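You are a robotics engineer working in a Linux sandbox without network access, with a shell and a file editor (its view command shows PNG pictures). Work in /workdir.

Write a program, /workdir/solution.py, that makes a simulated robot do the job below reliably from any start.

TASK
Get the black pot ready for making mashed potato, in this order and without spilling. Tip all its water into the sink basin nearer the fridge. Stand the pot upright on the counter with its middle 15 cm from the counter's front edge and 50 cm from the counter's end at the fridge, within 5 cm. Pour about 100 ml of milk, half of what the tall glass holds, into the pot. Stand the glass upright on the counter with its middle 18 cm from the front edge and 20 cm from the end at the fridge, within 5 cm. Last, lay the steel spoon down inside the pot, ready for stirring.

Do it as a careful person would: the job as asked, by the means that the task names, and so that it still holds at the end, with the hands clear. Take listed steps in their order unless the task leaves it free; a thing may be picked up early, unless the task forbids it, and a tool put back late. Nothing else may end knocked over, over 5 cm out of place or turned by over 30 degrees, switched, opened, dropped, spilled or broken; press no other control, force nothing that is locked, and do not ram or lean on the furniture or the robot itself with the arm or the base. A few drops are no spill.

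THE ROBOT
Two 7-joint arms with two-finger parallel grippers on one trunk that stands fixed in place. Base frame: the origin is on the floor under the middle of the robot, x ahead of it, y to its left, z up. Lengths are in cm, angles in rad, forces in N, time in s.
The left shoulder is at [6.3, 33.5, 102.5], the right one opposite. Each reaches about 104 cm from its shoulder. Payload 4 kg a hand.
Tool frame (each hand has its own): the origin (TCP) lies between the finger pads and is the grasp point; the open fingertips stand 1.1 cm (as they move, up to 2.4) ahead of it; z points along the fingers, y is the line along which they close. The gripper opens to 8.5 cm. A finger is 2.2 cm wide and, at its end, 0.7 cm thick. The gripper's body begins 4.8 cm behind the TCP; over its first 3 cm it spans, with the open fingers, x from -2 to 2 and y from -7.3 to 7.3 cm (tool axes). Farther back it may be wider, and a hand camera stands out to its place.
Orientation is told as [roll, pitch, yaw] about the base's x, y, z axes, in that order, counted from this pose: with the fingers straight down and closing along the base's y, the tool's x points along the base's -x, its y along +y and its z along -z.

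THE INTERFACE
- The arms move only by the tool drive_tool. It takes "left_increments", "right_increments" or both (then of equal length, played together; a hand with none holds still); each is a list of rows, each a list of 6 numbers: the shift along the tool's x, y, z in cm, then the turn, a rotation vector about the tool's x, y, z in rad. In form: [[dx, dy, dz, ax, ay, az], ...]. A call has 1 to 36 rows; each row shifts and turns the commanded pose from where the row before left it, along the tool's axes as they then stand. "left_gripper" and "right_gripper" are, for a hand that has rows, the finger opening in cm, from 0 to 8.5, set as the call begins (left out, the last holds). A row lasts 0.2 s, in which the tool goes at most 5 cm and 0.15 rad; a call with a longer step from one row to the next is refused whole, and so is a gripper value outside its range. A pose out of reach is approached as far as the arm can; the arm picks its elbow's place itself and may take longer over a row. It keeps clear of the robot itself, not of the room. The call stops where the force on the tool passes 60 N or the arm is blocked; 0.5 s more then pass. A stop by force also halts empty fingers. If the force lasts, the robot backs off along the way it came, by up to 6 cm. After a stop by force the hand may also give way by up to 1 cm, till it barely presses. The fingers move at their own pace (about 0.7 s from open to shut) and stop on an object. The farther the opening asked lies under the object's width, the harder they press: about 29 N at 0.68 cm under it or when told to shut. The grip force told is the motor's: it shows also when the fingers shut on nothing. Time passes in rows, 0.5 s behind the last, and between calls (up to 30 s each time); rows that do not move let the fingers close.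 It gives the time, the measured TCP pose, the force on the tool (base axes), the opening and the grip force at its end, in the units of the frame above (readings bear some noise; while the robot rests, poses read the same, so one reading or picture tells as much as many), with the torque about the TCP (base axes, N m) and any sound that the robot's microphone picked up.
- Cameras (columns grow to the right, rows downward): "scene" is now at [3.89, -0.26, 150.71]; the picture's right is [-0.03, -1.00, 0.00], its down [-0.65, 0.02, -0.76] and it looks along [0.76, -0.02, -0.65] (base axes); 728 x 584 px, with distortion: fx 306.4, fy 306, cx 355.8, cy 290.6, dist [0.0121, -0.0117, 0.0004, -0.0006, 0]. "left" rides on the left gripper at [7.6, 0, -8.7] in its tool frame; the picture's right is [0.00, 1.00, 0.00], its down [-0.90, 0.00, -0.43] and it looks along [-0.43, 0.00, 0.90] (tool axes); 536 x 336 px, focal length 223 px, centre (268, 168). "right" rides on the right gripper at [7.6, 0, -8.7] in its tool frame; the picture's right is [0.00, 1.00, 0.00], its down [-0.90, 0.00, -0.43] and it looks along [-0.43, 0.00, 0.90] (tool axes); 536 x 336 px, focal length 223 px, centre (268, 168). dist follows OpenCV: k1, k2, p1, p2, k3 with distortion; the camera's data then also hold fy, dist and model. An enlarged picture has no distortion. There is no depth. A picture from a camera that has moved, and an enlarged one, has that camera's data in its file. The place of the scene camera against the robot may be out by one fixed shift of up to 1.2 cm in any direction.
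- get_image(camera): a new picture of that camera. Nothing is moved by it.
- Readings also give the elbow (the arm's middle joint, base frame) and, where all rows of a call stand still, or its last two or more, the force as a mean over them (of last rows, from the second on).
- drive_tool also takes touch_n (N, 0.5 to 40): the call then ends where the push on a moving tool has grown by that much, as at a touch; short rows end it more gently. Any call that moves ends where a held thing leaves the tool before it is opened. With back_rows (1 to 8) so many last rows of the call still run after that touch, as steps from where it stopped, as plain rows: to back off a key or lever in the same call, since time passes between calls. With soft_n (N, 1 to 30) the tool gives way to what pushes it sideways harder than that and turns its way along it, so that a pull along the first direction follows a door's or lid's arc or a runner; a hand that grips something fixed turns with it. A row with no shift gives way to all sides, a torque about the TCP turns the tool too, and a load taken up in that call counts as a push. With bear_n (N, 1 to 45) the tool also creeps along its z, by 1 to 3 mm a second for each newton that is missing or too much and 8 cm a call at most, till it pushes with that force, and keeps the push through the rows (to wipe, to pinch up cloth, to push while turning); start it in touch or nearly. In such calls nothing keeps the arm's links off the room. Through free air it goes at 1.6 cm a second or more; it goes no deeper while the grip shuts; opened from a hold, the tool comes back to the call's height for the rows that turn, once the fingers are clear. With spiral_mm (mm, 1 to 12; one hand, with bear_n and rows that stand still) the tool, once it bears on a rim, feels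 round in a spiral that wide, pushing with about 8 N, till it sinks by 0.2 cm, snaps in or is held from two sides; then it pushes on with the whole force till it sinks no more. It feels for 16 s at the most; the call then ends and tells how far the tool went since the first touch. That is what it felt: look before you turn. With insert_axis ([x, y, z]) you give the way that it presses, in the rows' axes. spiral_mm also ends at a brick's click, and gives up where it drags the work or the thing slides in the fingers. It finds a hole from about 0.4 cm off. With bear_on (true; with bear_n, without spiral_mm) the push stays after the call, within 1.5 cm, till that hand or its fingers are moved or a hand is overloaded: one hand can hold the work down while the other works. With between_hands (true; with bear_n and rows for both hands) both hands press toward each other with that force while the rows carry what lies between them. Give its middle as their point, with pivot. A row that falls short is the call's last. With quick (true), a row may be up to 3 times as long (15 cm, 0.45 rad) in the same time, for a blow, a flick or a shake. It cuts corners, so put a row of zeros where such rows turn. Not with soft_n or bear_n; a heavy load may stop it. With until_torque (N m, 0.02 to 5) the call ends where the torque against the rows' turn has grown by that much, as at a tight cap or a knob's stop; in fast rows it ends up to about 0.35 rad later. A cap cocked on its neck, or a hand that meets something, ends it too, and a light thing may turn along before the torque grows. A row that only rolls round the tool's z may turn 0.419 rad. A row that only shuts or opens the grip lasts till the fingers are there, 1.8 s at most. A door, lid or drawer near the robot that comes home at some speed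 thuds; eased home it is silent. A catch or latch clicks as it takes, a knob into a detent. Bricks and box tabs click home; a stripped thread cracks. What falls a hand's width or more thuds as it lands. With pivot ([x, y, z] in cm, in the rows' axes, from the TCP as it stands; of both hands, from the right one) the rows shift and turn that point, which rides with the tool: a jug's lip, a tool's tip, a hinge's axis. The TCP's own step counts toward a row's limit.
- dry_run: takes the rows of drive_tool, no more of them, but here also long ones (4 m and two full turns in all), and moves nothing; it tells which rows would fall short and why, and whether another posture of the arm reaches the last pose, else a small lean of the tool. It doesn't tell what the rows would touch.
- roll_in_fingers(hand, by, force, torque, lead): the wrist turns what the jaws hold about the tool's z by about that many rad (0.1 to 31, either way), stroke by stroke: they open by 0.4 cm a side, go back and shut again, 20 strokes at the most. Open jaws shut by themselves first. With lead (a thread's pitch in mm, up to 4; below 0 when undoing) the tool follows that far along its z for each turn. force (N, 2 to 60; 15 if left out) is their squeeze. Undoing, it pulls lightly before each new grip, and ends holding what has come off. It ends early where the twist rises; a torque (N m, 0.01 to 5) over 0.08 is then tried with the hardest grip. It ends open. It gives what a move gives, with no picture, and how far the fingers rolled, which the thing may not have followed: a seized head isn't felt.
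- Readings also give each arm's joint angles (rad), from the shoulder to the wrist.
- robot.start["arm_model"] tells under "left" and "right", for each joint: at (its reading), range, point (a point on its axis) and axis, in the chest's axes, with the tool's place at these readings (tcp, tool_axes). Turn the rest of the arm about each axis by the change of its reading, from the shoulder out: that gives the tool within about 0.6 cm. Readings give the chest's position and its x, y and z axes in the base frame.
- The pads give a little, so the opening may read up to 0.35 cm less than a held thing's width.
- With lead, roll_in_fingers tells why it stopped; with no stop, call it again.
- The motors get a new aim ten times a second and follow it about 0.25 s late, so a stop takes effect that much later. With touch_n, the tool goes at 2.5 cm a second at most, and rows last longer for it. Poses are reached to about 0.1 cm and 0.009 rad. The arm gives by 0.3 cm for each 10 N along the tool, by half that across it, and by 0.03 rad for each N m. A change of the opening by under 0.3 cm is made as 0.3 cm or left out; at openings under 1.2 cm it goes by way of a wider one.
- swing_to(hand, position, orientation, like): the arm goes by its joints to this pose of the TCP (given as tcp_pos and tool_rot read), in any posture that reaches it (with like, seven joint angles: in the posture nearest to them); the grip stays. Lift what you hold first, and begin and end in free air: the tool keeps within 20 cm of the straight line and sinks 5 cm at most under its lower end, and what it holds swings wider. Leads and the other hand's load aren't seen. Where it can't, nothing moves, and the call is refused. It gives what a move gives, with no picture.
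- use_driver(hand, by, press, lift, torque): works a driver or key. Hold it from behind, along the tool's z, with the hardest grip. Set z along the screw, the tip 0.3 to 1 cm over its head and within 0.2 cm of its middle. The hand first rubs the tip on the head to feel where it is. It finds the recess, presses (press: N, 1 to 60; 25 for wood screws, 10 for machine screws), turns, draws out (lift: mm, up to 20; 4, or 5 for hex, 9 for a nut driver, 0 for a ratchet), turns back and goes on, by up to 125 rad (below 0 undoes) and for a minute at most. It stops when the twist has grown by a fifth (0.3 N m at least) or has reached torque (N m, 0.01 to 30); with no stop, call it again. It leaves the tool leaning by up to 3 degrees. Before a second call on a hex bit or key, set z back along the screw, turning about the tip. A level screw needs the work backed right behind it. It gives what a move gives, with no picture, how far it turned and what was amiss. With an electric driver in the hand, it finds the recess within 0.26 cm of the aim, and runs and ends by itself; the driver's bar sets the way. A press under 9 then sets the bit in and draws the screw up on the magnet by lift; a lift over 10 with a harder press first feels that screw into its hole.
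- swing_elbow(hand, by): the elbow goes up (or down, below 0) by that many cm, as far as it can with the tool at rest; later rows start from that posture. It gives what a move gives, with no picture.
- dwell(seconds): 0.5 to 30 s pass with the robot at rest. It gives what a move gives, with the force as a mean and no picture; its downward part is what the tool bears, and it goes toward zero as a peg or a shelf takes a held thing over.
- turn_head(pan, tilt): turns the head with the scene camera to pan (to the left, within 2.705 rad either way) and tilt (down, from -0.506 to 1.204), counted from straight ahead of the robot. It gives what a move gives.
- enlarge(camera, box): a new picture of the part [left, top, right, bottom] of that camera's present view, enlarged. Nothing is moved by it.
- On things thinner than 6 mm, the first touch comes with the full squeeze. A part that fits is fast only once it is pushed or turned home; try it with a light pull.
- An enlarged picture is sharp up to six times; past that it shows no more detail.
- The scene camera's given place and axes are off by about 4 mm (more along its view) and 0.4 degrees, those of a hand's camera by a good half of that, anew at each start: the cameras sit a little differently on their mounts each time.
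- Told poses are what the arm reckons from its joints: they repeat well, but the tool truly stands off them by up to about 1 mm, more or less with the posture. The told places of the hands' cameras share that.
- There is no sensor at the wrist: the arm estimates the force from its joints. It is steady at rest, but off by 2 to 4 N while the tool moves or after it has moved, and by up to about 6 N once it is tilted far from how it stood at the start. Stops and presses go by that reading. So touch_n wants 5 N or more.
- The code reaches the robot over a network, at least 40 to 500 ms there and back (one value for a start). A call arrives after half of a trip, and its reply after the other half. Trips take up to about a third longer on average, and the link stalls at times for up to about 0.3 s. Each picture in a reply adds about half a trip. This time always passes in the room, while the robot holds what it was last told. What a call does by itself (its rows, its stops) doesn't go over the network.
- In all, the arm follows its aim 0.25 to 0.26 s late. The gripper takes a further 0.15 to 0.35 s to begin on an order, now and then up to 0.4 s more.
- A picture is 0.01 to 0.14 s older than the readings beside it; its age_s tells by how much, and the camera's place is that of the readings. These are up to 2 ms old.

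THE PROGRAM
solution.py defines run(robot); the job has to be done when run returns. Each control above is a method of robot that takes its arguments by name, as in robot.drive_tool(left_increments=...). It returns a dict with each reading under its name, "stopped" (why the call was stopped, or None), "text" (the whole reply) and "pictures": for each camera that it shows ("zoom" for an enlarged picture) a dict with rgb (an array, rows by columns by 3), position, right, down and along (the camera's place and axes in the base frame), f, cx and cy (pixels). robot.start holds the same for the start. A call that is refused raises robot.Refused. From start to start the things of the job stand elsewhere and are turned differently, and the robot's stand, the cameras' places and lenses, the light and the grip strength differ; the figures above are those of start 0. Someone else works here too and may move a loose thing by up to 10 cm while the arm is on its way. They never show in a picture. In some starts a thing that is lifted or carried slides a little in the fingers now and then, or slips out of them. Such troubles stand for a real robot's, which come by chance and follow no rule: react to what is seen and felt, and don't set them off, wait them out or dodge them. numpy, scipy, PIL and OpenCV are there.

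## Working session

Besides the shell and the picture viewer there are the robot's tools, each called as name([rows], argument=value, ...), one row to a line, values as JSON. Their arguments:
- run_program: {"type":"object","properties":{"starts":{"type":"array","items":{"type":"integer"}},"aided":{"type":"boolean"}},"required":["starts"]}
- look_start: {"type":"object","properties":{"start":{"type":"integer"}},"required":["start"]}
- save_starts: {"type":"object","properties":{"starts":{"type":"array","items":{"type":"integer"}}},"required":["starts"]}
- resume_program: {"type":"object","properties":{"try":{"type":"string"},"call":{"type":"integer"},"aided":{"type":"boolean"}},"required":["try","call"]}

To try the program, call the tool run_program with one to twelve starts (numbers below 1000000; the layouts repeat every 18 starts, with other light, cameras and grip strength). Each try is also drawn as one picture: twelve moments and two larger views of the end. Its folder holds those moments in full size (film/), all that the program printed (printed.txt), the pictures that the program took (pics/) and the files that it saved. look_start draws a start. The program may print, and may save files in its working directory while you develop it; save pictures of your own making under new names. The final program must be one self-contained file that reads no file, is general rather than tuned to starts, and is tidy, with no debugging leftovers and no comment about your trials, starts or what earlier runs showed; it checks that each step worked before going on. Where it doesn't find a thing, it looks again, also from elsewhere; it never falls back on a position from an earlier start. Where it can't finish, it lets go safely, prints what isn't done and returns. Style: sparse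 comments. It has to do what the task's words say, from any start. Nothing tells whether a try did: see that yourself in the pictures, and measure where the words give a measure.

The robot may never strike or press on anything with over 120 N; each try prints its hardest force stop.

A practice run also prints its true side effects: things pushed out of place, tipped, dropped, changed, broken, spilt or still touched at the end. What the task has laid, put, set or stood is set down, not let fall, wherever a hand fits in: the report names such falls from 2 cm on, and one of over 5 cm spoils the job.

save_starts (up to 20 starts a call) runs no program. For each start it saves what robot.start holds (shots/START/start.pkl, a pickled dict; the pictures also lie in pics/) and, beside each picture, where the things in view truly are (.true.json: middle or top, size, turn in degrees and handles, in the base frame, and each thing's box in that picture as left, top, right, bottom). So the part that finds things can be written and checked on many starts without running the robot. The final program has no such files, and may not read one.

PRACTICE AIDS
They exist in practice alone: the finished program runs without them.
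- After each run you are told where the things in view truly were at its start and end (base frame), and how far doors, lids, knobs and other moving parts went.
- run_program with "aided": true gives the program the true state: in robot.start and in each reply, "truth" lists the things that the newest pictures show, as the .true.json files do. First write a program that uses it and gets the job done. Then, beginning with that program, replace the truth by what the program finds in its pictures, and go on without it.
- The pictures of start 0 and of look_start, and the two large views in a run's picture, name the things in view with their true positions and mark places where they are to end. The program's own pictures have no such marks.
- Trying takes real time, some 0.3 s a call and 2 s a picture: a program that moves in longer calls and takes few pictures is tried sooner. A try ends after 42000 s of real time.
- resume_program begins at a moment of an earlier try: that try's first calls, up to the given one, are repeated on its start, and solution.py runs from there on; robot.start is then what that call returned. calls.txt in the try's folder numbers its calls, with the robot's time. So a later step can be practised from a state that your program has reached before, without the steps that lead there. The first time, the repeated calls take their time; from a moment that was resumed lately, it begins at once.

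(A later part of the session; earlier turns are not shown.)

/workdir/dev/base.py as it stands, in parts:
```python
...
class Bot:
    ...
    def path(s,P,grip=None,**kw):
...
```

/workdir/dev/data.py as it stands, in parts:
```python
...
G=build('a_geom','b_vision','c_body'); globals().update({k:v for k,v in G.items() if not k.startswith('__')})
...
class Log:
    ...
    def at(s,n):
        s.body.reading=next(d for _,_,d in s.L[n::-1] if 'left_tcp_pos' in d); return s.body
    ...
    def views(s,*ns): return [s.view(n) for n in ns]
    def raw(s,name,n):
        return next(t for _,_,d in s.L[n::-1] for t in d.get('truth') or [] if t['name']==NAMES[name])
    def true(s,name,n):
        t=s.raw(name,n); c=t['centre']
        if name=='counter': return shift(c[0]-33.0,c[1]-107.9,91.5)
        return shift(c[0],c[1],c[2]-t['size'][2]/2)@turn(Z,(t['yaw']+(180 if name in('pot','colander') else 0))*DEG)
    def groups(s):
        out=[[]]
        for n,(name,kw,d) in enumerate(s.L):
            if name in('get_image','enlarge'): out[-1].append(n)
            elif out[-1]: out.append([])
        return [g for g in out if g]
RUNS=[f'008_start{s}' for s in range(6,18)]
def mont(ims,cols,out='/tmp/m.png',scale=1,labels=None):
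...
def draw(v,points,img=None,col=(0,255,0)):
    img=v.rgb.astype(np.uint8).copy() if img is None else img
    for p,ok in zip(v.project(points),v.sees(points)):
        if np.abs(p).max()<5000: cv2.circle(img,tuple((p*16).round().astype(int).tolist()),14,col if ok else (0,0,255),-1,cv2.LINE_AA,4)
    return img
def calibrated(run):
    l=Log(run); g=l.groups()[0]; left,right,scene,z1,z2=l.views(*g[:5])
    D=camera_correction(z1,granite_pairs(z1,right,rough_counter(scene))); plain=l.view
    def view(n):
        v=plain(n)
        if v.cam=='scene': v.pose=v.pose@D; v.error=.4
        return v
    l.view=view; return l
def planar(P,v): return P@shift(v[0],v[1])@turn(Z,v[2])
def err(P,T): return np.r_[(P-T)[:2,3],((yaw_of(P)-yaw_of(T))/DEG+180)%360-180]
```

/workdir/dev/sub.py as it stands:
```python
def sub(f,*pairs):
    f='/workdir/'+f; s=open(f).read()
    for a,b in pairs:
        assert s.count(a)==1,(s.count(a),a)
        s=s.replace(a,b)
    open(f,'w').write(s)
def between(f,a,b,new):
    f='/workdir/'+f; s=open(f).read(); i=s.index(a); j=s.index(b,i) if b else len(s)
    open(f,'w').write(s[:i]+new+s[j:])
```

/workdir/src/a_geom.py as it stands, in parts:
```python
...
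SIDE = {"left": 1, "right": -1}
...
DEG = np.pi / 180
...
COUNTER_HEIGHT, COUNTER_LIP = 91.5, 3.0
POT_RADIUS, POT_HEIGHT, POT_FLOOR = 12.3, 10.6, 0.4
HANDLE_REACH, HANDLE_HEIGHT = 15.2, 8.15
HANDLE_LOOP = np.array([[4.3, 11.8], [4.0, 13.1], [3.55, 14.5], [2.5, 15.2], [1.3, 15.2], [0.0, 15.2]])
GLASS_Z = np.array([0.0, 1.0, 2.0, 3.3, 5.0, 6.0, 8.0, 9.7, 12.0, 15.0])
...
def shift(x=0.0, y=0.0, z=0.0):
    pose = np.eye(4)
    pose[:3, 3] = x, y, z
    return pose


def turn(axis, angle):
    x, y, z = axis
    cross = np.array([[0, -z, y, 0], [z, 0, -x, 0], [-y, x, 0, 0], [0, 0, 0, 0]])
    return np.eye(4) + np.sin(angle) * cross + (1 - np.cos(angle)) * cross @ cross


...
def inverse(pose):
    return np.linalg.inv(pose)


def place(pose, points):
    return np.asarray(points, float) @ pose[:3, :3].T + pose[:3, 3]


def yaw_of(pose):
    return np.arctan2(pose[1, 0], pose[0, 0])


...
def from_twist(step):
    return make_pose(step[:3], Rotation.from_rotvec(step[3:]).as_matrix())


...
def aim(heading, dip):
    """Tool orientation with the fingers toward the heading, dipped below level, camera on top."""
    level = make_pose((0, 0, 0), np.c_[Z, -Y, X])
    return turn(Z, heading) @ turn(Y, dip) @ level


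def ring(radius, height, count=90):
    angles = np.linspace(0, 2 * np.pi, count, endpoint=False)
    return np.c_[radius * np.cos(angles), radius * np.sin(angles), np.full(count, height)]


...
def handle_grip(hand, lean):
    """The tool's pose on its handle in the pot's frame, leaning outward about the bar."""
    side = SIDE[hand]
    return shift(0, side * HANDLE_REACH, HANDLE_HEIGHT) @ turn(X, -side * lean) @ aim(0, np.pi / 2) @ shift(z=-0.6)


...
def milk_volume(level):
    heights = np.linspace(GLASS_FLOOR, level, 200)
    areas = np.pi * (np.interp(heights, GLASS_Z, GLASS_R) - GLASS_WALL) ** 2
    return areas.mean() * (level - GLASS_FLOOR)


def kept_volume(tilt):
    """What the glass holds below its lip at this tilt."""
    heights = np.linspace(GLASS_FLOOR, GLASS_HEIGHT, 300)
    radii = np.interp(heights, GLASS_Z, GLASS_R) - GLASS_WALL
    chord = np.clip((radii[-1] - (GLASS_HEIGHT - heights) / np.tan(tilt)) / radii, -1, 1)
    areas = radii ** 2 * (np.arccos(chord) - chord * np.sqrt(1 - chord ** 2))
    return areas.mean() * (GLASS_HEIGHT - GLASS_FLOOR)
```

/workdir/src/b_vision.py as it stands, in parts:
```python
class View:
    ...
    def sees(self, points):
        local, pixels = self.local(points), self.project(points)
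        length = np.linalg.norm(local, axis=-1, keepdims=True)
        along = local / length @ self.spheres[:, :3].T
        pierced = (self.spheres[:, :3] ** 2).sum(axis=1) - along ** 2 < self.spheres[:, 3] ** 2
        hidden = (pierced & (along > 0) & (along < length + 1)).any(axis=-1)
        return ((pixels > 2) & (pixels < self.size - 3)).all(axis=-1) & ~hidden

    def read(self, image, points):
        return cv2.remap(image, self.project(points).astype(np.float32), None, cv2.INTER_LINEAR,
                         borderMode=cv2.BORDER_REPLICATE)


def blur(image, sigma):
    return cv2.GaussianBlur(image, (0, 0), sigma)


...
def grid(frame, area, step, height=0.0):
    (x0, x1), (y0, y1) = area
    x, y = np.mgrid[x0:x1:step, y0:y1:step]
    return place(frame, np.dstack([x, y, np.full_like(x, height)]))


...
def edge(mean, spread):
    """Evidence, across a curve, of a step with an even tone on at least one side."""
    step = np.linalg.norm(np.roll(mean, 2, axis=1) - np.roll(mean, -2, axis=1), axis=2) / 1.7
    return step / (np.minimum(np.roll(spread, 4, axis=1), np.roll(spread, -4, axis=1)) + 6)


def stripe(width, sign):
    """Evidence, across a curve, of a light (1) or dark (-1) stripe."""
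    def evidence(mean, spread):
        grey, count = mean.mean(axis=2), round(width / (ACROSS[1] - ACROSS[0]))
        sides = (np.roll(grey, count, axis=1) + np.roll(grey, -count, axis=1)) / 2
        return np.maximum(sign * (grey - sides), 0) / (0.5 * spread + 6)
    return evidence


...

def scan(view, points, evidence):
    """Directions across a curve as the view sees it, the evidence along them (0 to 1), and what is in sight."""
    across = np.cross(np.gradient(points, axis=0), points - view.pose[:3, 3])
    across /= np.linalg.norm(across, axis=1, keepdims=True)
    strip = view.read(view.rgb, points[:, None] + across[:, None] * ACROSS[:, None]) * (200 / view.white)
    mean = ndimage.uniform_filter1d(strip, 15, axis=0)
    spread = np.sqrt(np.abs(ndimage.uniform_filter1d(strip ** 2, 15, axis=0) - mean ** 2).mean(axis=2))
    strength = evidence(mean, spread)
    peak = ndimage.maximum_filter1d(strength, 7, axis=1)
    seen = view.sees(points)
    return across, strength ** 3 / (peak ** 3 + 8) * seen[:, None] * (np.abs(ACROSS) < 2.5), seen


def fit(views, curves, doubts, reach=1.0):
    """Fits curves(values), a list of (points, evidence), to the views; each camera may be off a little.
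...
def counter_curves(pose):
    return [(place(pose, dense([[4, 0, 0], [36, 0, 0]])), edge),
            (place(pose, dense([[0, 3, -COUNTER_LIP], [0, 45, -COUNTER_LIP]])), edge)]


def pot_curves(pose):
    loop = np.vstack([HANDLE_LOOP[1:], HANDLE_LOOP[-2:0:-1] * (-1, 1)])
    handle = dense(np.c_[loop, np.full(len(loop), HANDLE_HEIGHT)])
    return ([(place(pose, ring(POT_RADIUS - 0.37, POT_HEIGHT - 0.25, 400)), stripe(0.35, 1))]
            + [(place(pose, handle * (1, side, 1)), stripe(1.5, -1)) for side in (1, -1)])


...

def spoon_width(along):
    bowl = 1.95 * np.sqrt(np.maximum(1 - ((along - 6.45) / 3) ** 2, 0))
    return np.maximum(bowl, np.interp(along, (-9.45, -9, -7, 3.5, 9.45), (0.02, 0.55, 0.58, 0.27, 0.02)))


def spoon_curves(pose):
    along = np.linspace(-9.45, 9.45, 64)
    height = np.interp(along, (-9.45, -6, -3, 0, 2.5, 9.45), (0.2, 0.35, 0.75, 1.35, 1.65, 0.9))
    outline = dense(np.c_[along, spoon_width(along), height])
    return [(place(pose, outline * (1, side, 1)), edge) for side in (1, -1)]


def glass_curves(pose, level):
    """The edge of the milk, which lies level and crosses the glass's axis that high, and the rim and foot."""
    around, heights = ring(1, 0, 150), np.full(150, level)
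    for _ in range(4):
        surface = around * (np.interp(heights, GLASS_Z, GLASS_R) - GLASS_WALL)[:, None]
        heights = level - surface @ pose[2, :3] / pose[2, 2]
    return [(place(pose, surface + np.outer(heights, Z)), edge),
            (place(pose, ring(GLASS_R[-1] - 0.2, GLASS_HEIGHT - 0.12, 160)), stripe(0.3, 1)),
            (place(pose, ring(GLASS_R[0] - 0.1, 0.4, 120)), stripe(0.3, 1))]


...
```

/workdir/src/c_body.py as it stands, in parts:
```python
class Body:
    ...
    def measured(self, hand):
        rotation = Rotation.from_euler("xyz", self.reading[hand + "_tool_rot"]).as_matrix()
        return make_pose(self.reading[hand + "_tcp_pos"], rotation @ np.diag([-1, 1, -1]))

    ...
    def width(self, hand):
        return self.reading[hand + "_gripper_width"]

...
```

View /tmp/m.png

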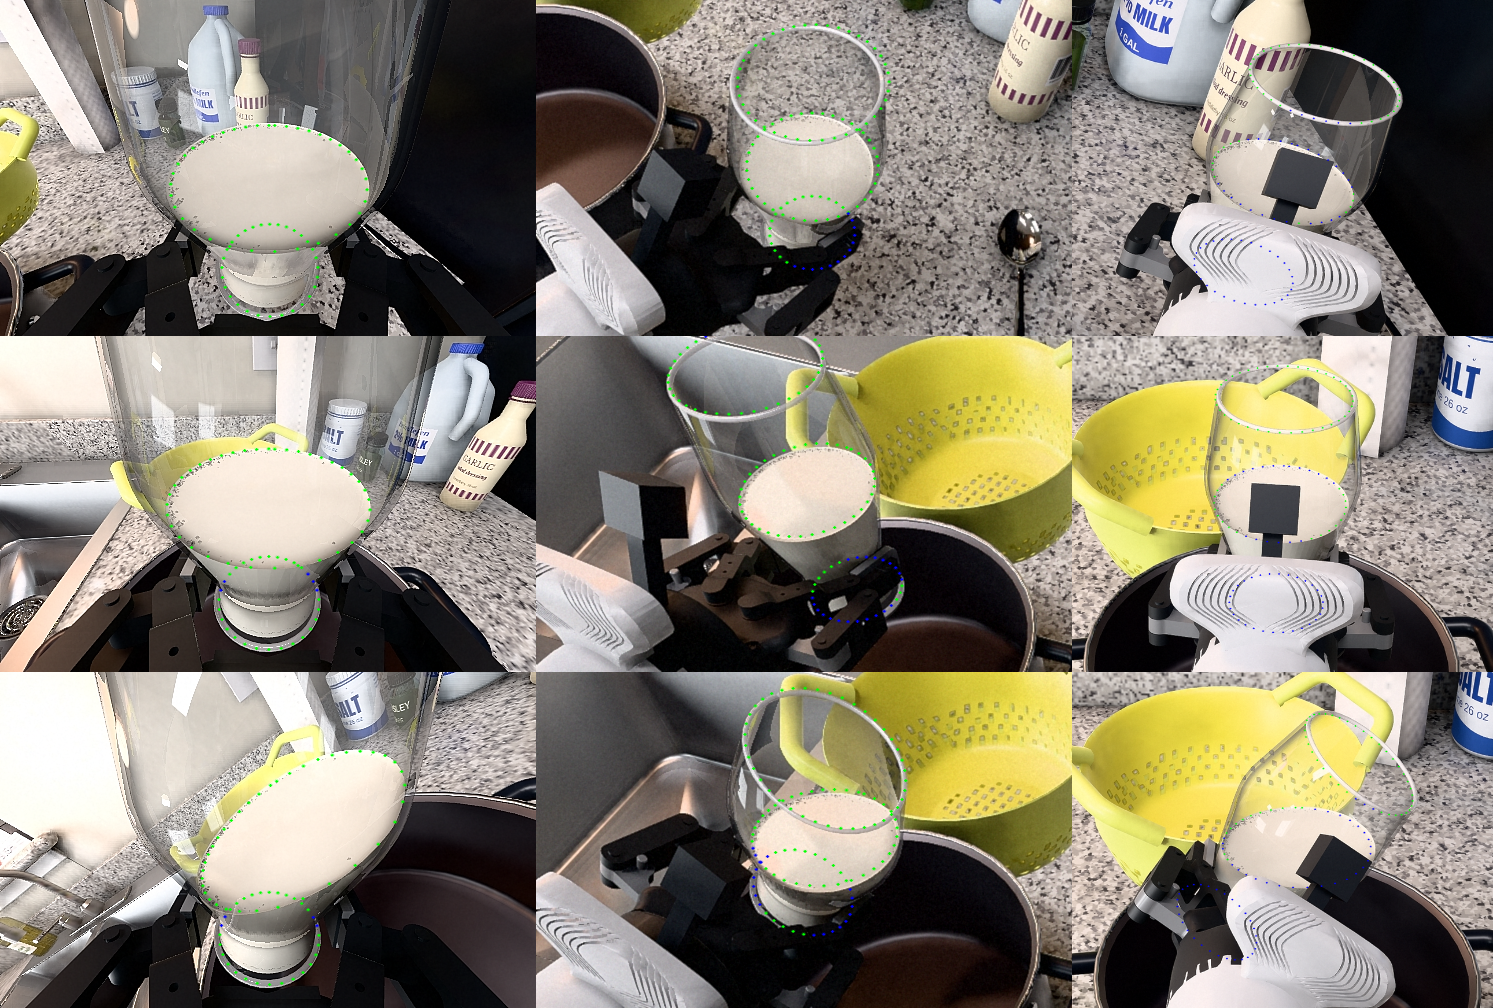

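```bash
cd /workdir && python - <<'E'
import sys; sys.path.insert(0,'dev')
from sub import *
between('src/b_vision.py','def pot_curves','def spoon_width','''def handle_loops(scale=1.0):
    loop = np.vstack([HANDLE_LOOP, HANDLE_LOOP[-2::-1] * (-1, 1)])
    middle = np.array([0, loop[0, 1]])
    handle = dense(np.c_[middle + scale * (loop - middle), np.full(len(loop), HANDLE_HEIGHT)], 90)[4:-4]
    return [handle, handle * (1, -1, 1)]


def pot_curves(pose):
    rim = ring(POT_RADIUS - 0.37, POT_HEIGHT - 0.25, 400)
    return [(place(pose, rim), light_line)] + [(place(pose, loop), dark_bar) for loop in handle_loops()]


def handle_yaw(views, pose):
    """The turn of the pot at which its handles are darker than what shows inside and around their loops."""
    yaws = np.arange(-90, 90, 2) * DEG
    loops = np.array([np.vstack(handle_loops(scale)) for scale in (0.6, 1, 1.4)])
    points = np.array([place(pose @ turn(Z, yaw), loops) for yaw in yaws]).swapaxes(0, 1)
    contrast = 0
    for view in views:
        inside, bar, around = (view.read(blur(view.grey, 1) / view.white, part) for part in points)
        contrast += (np.clip(np.minimum(inside, around) - bar, 0, 0.3) * view.sees(points[1])).sum(axis=1)
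    return yaws[contrast.argmax()]


''')
between('src/b_vision.py','def stripe(','def scan(','''def light_line(mean, spread):
    grey = mean.mean(axis=2)
    sides = (np.roll(grey, 6, axis=1) + np.roll(grey, -6, axis=1)) / 2
    return np.maximum(grey - sides, 0) / (0.5 * spread + 6)


def dark_bar(mean, spread):
    rise = np.gradient(ndimage.uniform_filter1d(mean.mean(axis=2), 7, axis=1), axis=1)
    return 0.3 * (np.maximum(np.roll(rise, -14, axis=1), 0) - np.minimum(np.roll(rise, 14, axis=1), 0))


def dense(points, count):
    lengths = np.r_[0, np.cumsum(np.linalg.norm(np.diff(points, axis=0), axis=1))]
    return PchipInterpolator(lengths, points)(np.linspace(0, lengths[-1], count))


''')
s=open('src/b_vision.py').read()
s=s.replace("stripe(0.3, 1)","light_line").replace("dense([[4, 0, 0], [36, 0, 0]])","np.linspace((4, 0, 0), (36, 0, 0), 200)").replace("dense([[0, 3, -COUNTER_LIP], [0, 45, -COUNTER_LIP]])","np.linspace((0, 3, -COUNTER_LIP), (0, 45, -COUNTER_LIP), 250)").replace("dense(np.c_[along, spoon_width(along), height])","dense(np.c_[along, spoon_width(along), height], 140)")
open('src/b_vision.py','w').write(s)
E
cat > /tmp/a.py <<'E'
import sys,time; sys.path.insert(0,'dev')
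from data import *
rng=np.random.default_rng(0); ims=[]; E=[];Q=[]
for r in RUNS:
    l=calibrated(r); gs=l.groups(); g=gs[0]; left,right,scene=l.views(*g[:3]); T=l.true('pot',0); P=shift(*T[:3,3])
    T2=l.true('pot',gs[-1][0])
    print('yaw %.0f'%(handle_yaw([scene,right,left],P)/DEG-17),'%.0f'%((handle_yaw(l.views(*gs[-1][:2]),shift(*T2[:3,3]))-yaw_of(T2))/DEG),end=' ')
    for g in gs[1:]:
        b=l.at(g[0]); T=l.true('pot',g[-1])
        if abs(b.width('right')-3)<.15:
          for k in range(3):
            P=planar(T,rng.normal(0,1,3)*[.4,.4,.04]); v,q=fit(l.views(*g),lambda v:pot_curves(planar(P,v)),[1,1,.08],.8); E.append(err(planar(P,v),T)); Q.append(q)
print(); print(np.mean(E,0),np.std(E,0),np.abs(E).max(0),np.min(Q,0))
for r in ['006_start1','007_start3','007_start5']:
    l=Log(r); print(r)
    for g in l.groups():
        b=l.at(g[0])
        if 5.2<b.width('left')<7.2:
            P=b.measured('left')@inverse(shift(-.3,0,3.5)@aim(0,10*DEG))@shift(z=4.1); f=lambda v:P@from_twist(v[:6])@shift(z=-4.1)
            if P[2,2]<.8: continue
            vs=l.views(*g[:3]); out=[]
            for lv in (4,5,6,7,8):
                v,q=fit(vs,lambda v:glass_curves(f(v),lv+v[6]),[.5,.1,.5,.02,.12,1e-4,.7],1); out.append((q.mean(),lv+v[6],v))
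            q,lv,v=max(out,key=lambda o:o[0]); F=f(v); t=l.raw('glass',g[-1])
            print(g,[w.cam for w in vs],np.array([o[:2] for o in out]).ravel(),'vol %.0f'%milk_volume(lv),place(F,(0,0,7.5))-t['centre'],t['tilt'],'%.1f'%(np.arccos(F[2,2])/DEG))
            if lv<7.5 and len(ims)<9: ims+=[draw(w,np.vstack([c[::4] for c,_ in glass_curves(F,lv)])) for w in vs]
mont([cv2.resize(i,(i.shape[1]*336//i.shape[0],336)) for i in ims],3)
print([(a,round(kept_volume(a*DEG))) for a in (60,62,64,66,68,70.5,73,75,77,80)])
E
python /tmp/a.py | sed 's/  */ /g'
```

```text
yaw -1 -90 yaw 1 0 yaw -1 0 yaw -1 -2 yaw -1 0 yaw 3 -1 yaw 1 -1 yaw -1 0 yaw 1 0 yaw -1 0 yaw -1 -1 yaw 1 -90 
[0.01 0.02 1.76] [0.2 0.2 1.04] [0.46 0.43 3.03] [0.66 0.7 0.44]
006_start1
[61, 62] ['left', 'right'] [0.4 4.12 0.37 4.6 0.71 8.04 0.71 8.07 0.71 8.1 ] vol 202 [-0.01 0.07 -0.03] 0 0.1
[66, 67, 68] ['left', 'right', 'scene'] [0.6 4.2 0.6 4.25 0.57 4.41 0.84 8. 0.84 8.01] vol 200 [-0.08 0.02 -0.04] 0 0.2
[76, 77, 78] ['left', 'right', 'scene'] [0.57 3.37 0.52 4.34 0.79 7.14 0.79 7.15 0.79 7.16] vol 162 [-0.03 0.05 -0.13] 3 3.5
[86, 87, 88] ['left', 'right', 'scene'] [0.52 3.36 0.75 5.94 0.75 5.96 0.75 5.98 0.75 6. ] vol 117 [-0. 0.04 -0.06] 3 3.2
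007_start3
[54, 55] ['left', 'right'] [0.44 3.67 0.34 5.45 0.71 7.9 0.71 7.92 0.71 7.95] vol 197 [ 0.12 -0.04 0.04] 0 0.3
[59, 60, 61] ['left', 'right', 'scene'] [0.63 3.5 0.53 4.65 0.82 7.93 0.82 7.94 0.82 7.95] vol 197 [-0. 0. 0.11] 1 1.5
[69, 70, 71] ['left', 'right', 'scene'] [0.6 3.23 0.52 4.59 0.79 7.31 0.79 7.32 0.8 7.33] vol 169 [-0.04 0. 0.1 ] 1 1.8
[79, 80, 81] ['left', 'right', 'scene'] [0.58 3.19 0.76 6.14 0.76 6.15 0.76 6.15 0.76 6.16] vol 124 [-0.06 -0.01 0.2 ] 1 1.6
007_start5
[55, 56] ['left', 'right'] [0.37 3.41 0.34 5.28 0.69 8.01 0.7 8.04 0.7 8.1 ] vol 205 [-0. 0.11 0.06] 0 0.3
[60, 61, 62] ['left', 'right', 'scene'] [0.63 2.98 0.63 4.31 0.57 5.47 0.8 8. 0.8 8. ] vol 200 [-0.09 0.11 0.13] 1 1.4
[70, 71, 72] ['left', 'right', 'scene'] [0.62 2.17 0.59 2.46 0.77 7.37 0.77 7.38 0.78 7.39] vol 172 [-0.13 0.06 0.07] 1 1.5
[80, 81, 82] ['left', 'right', 'scene'] [0.59 4.24 0.75 6.07 0.74 6.08 0.75 6.1 0.74 6.12] vol 122 [-0.2 0.03 0.29] 2 1.4
[(60, 258), (62, 240), (64, 221), (66, 200), (68, 177), (70.5, 148), (73, 120), (75, 98), (77, 78), (80, 50)]
```

View /tmp/m.png

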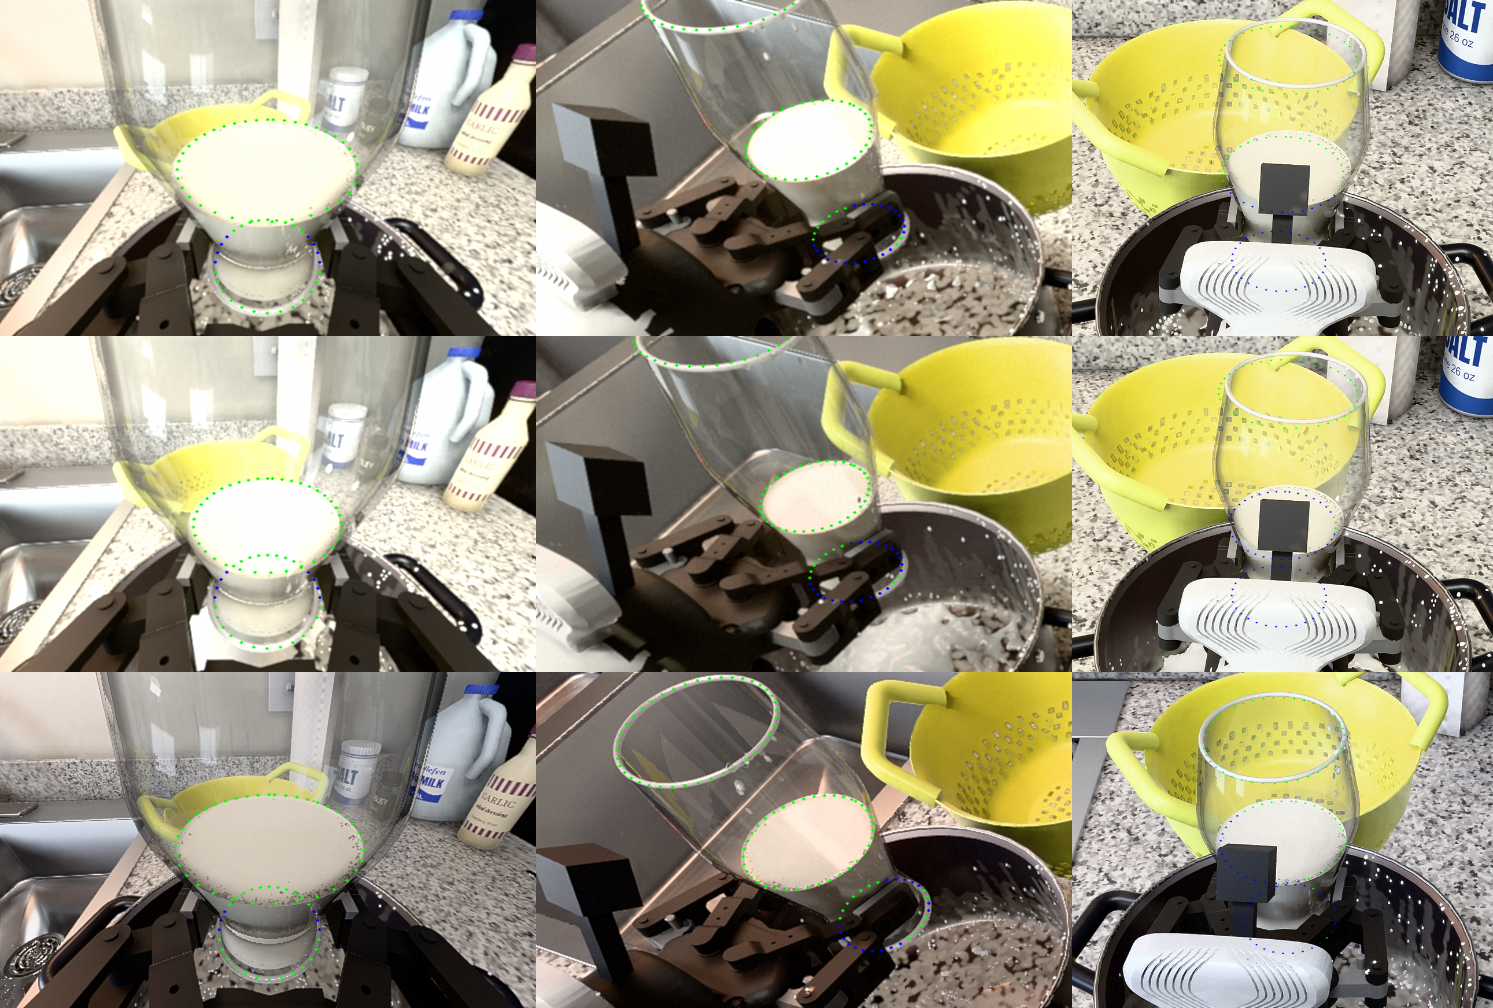

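```bash
cd /workdir && cat > /tmp/a.py <<'E'
import sys,time; sys.path.insert(0,'dev')
from data import *
S=[]
for r in RUNS:
    l=calibrated(r); gs=l.groups()
    S.append((0,l.views(*gs[0][5:7]),l.true('pot',0)))
    k=0
    for g in gs[1:]:
        b=l.at(g[0]); T=l.true('pot',g[-1])
        if abs(b.width('right')-3)<.15: S.append((1+k%2,l.views(*g),T)); k+=1
def mk(h,sm):
    def dark_bar(mean, spread):
        rise = np.gradient(ndimage.uniform_filter1d(mean.mean(axis=2), sm, axis=1), axis=1)
        return 0.04*sm * (np.maximum(np.roll(rise, -h, axis=1), 0) - np.minimum(np.roll(rise, h, axis=1), 0))
    return dark_bar
for h,sm in ((14,7),(17,7),(19,7),(17,13)):
    G['dark_bar']=mk(h,sm); rng=np.random.default_rng(0); E=[[],[],[]]
    for k,vs,T in S:
        P=planar(T,rng.normal(0,1,3)*[.4,.4,.04]); v,q=fit(vs,lambda v:pot_curves(planar(P,v)),[1,1,.08],.8); E[k].append(err(planar(P,v),T))
    print(h,sm,*[f"{np.mean(e,0)} {np.abs(e).max(0)} |" for e in E])
ims=[]
for k,vs,T in S[:3]+S[6:9]:
    for w in vs[-2:]:
        for s in (1,-1):
            if w.cam!='scene' and SIDE[w.cam]!=s: continue
            if w.cam=='left' and k==0: continue
            P=grid(T,[(-6.5,6.5),(10,18) if s>0 else (-18,-10)],1/30,HANDLE_HEIGHT)
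            im=(255*(w.read(w.rgb,P)/255)**.6).astype(np.uint8).copy()
            for x,y,_ in handle_loops()[s<0][::3]: cv2.circle(im,(int((y-(10 if s>0 else -18))*30),int((x+6.5)*30)),2,(0,255,0),-1)
            ims.append(im[::-1,::-1])
mont(ims,6)
E
python /tmp/a.py | sed 's/  */ /g'
```

```text
14 7 [-0.27 -0.15 2.34] [0.5 0.45 2.88] | [-0.07 -0. 1.28] [0.41 0.39 2.49] | [0.13 0.1 2.33] [0.31 0.29 2.95] |
17 7 [-0.22 -0.2 1.84] [0.48 0.46 2.4 ] | [0.02 0.03 1.4 ] [0.36 0.35 2.32] | [0.11 0.1 2.07] [0.34 0.36 2.81] |
19 7 [-0.24 -0.08 0.68] [0.46 0.52 1.78] | [-0.03 0.07 0.36] [0.33 0.42 2.48] | [0.08 0.11 2.41] [0.28 0.4 3.78] |
17 13 [-0.22 -0.14 1.7 ] [0.46 0.44 2.75] | [-0.02 0.02 1.45] [0.33 0.33 2.93] | [0.07 0.09 2.51] [0.28 0.28 2.79] |
```

View /tmp/m.png

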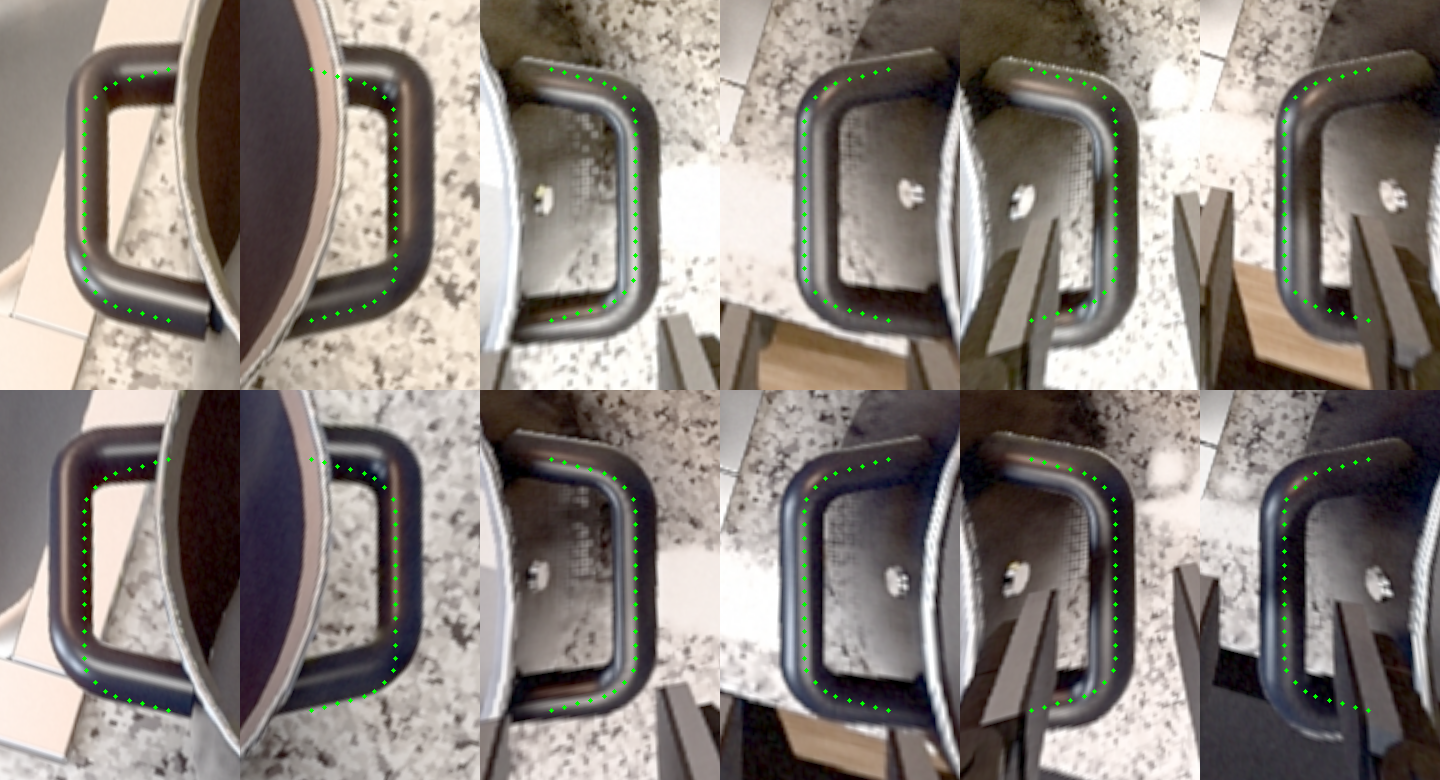

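```bash
cd /workdir && python - <<'E'
import sys; sys.path.insert(0,'dev')
from sub import *
between('src/b_vision.py','def dark_bar','def dense','''def handle_bar(mean, spread):
    edges = np.sqrt(edge(mean, spread))
    return np.roll(edges, 15, axis=1) * np.roll(edges, -15, axis=1)


''')
sub('src/b_vision.py',("dark_bar","handle_bar"))
sub('src/a_geom.py',("[[4.3, 11.8], [4.0, 13.1], [3.55, 14.5], [2.5, 15.2], [1.3, 15.2], [0.0, 15.2]]","[[4.45, 11.8], [4.2, 13.3], [3.8, 14.8], [2.7, 15.35], [1.3, 15.35], [0.0, 15.35]]"),("15.2, 8.15","15.35, 8.3"))
E
cat > /tmp/a.py <<'E'
import sys,time; sys.path.insert(0,'dev')
from data import *
S=[];A=[]
def pc(P,v):
    h=handle_loops()[0]; h=h*(1+v[2]/4,1,1)+(0,v[3],v[4])
    return [(place(P,ring(11.93+v[0],10.35+v[1],400)),light_line)]+[(place(P,h*(1,s,1)),handle_bar) for s in(1,-1)]
for r in RUNS:
    l=calibrated(r); gs=l.groups()
    S.append((0,l.views(*gs[0][5:7]),l.true('pot',0)))
    A.append(fit(l.views(*gs[0][4:7],*gs[1],*gs[2]),lambda v:pc(l.true('pot',0),v),[.5]*5,.5)[0])
    k=0
    for g in gs[1:]:
        b=l.at(g[0]); T=l.true('pot',g[-1])
        if abs(b.width('right')-3)<.15: S.append((1+k%2,l.views(*g),T)); k+=1
print(np.mean(A,0),np.std(A,0))
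rng=np.random.default_rng(0); E=[[],[],[]];Q=[]
for k,vs,T in S*2:
    P=planar(T,rng.normal(0,1,3)*[.4,.4,.03]); v,q=fit(vs,lambda v:pot_curves(planar(P,v)),[1,1,.08],.8); E[k].append(err(planar(P,v),T)); Q.append(q.mean())
print(*[f"{np.mean(e,0)} {np.abs(e).max(0)} |" for e in E],min(Q))
E
python /tmp/a.py | sed 's/  */ /g'
```

```text
[-0.04 -0.26 -0.47 -0.15 0.37] [0.07 0.15 0.02 0.07 0.14]
[-0.14 -0.21 0.08] [0.36 0.51 2.58] | [-0.16 -0.07 0.92] [0.54 0.52 4.24] | [0.14 0.13 0.46] [0.43 0.42 4.65] | 0.5251744242284465
```

```bash
cd /workdir && python - <<'E'
import sys; sys.path.insert(0,'dev')
from sub import *
sub('src/a_geom.py',("[[4.45, 11.8], [4.2, 13.3], [3.8, 14.8], [2.7, 15.35], [1.3, 15.35], [0.0, 15.35]]","[[4.05, 11.8], [3.75, 13.3], [3.35, 14.75], [2.4, 15.2], [1.2, 15.2], [0.0, 15.2]]"),("15.35, 8.3","15.2, 8.8"),(" @ aim(0, np.pi / 2) @ shift(z=-0.6)"," @ aim(0, np.pi / 2)"))
E
python /tmp/a.py | sed 's/  */ /g'
```

```text
[-0.05 -0.22 -0.08 -0. -0.08] [0.07 0.16 0.02 0.07 0.16]
[-0.01 0. -0.12] [0.4 0.28 0.42] | [ 0. 0.03 -0.02] [0.43 0.44 0.27] | [ 0.11 0.09 -0.01] [0.29 0.25 0.38] | 0.631443810889366
```

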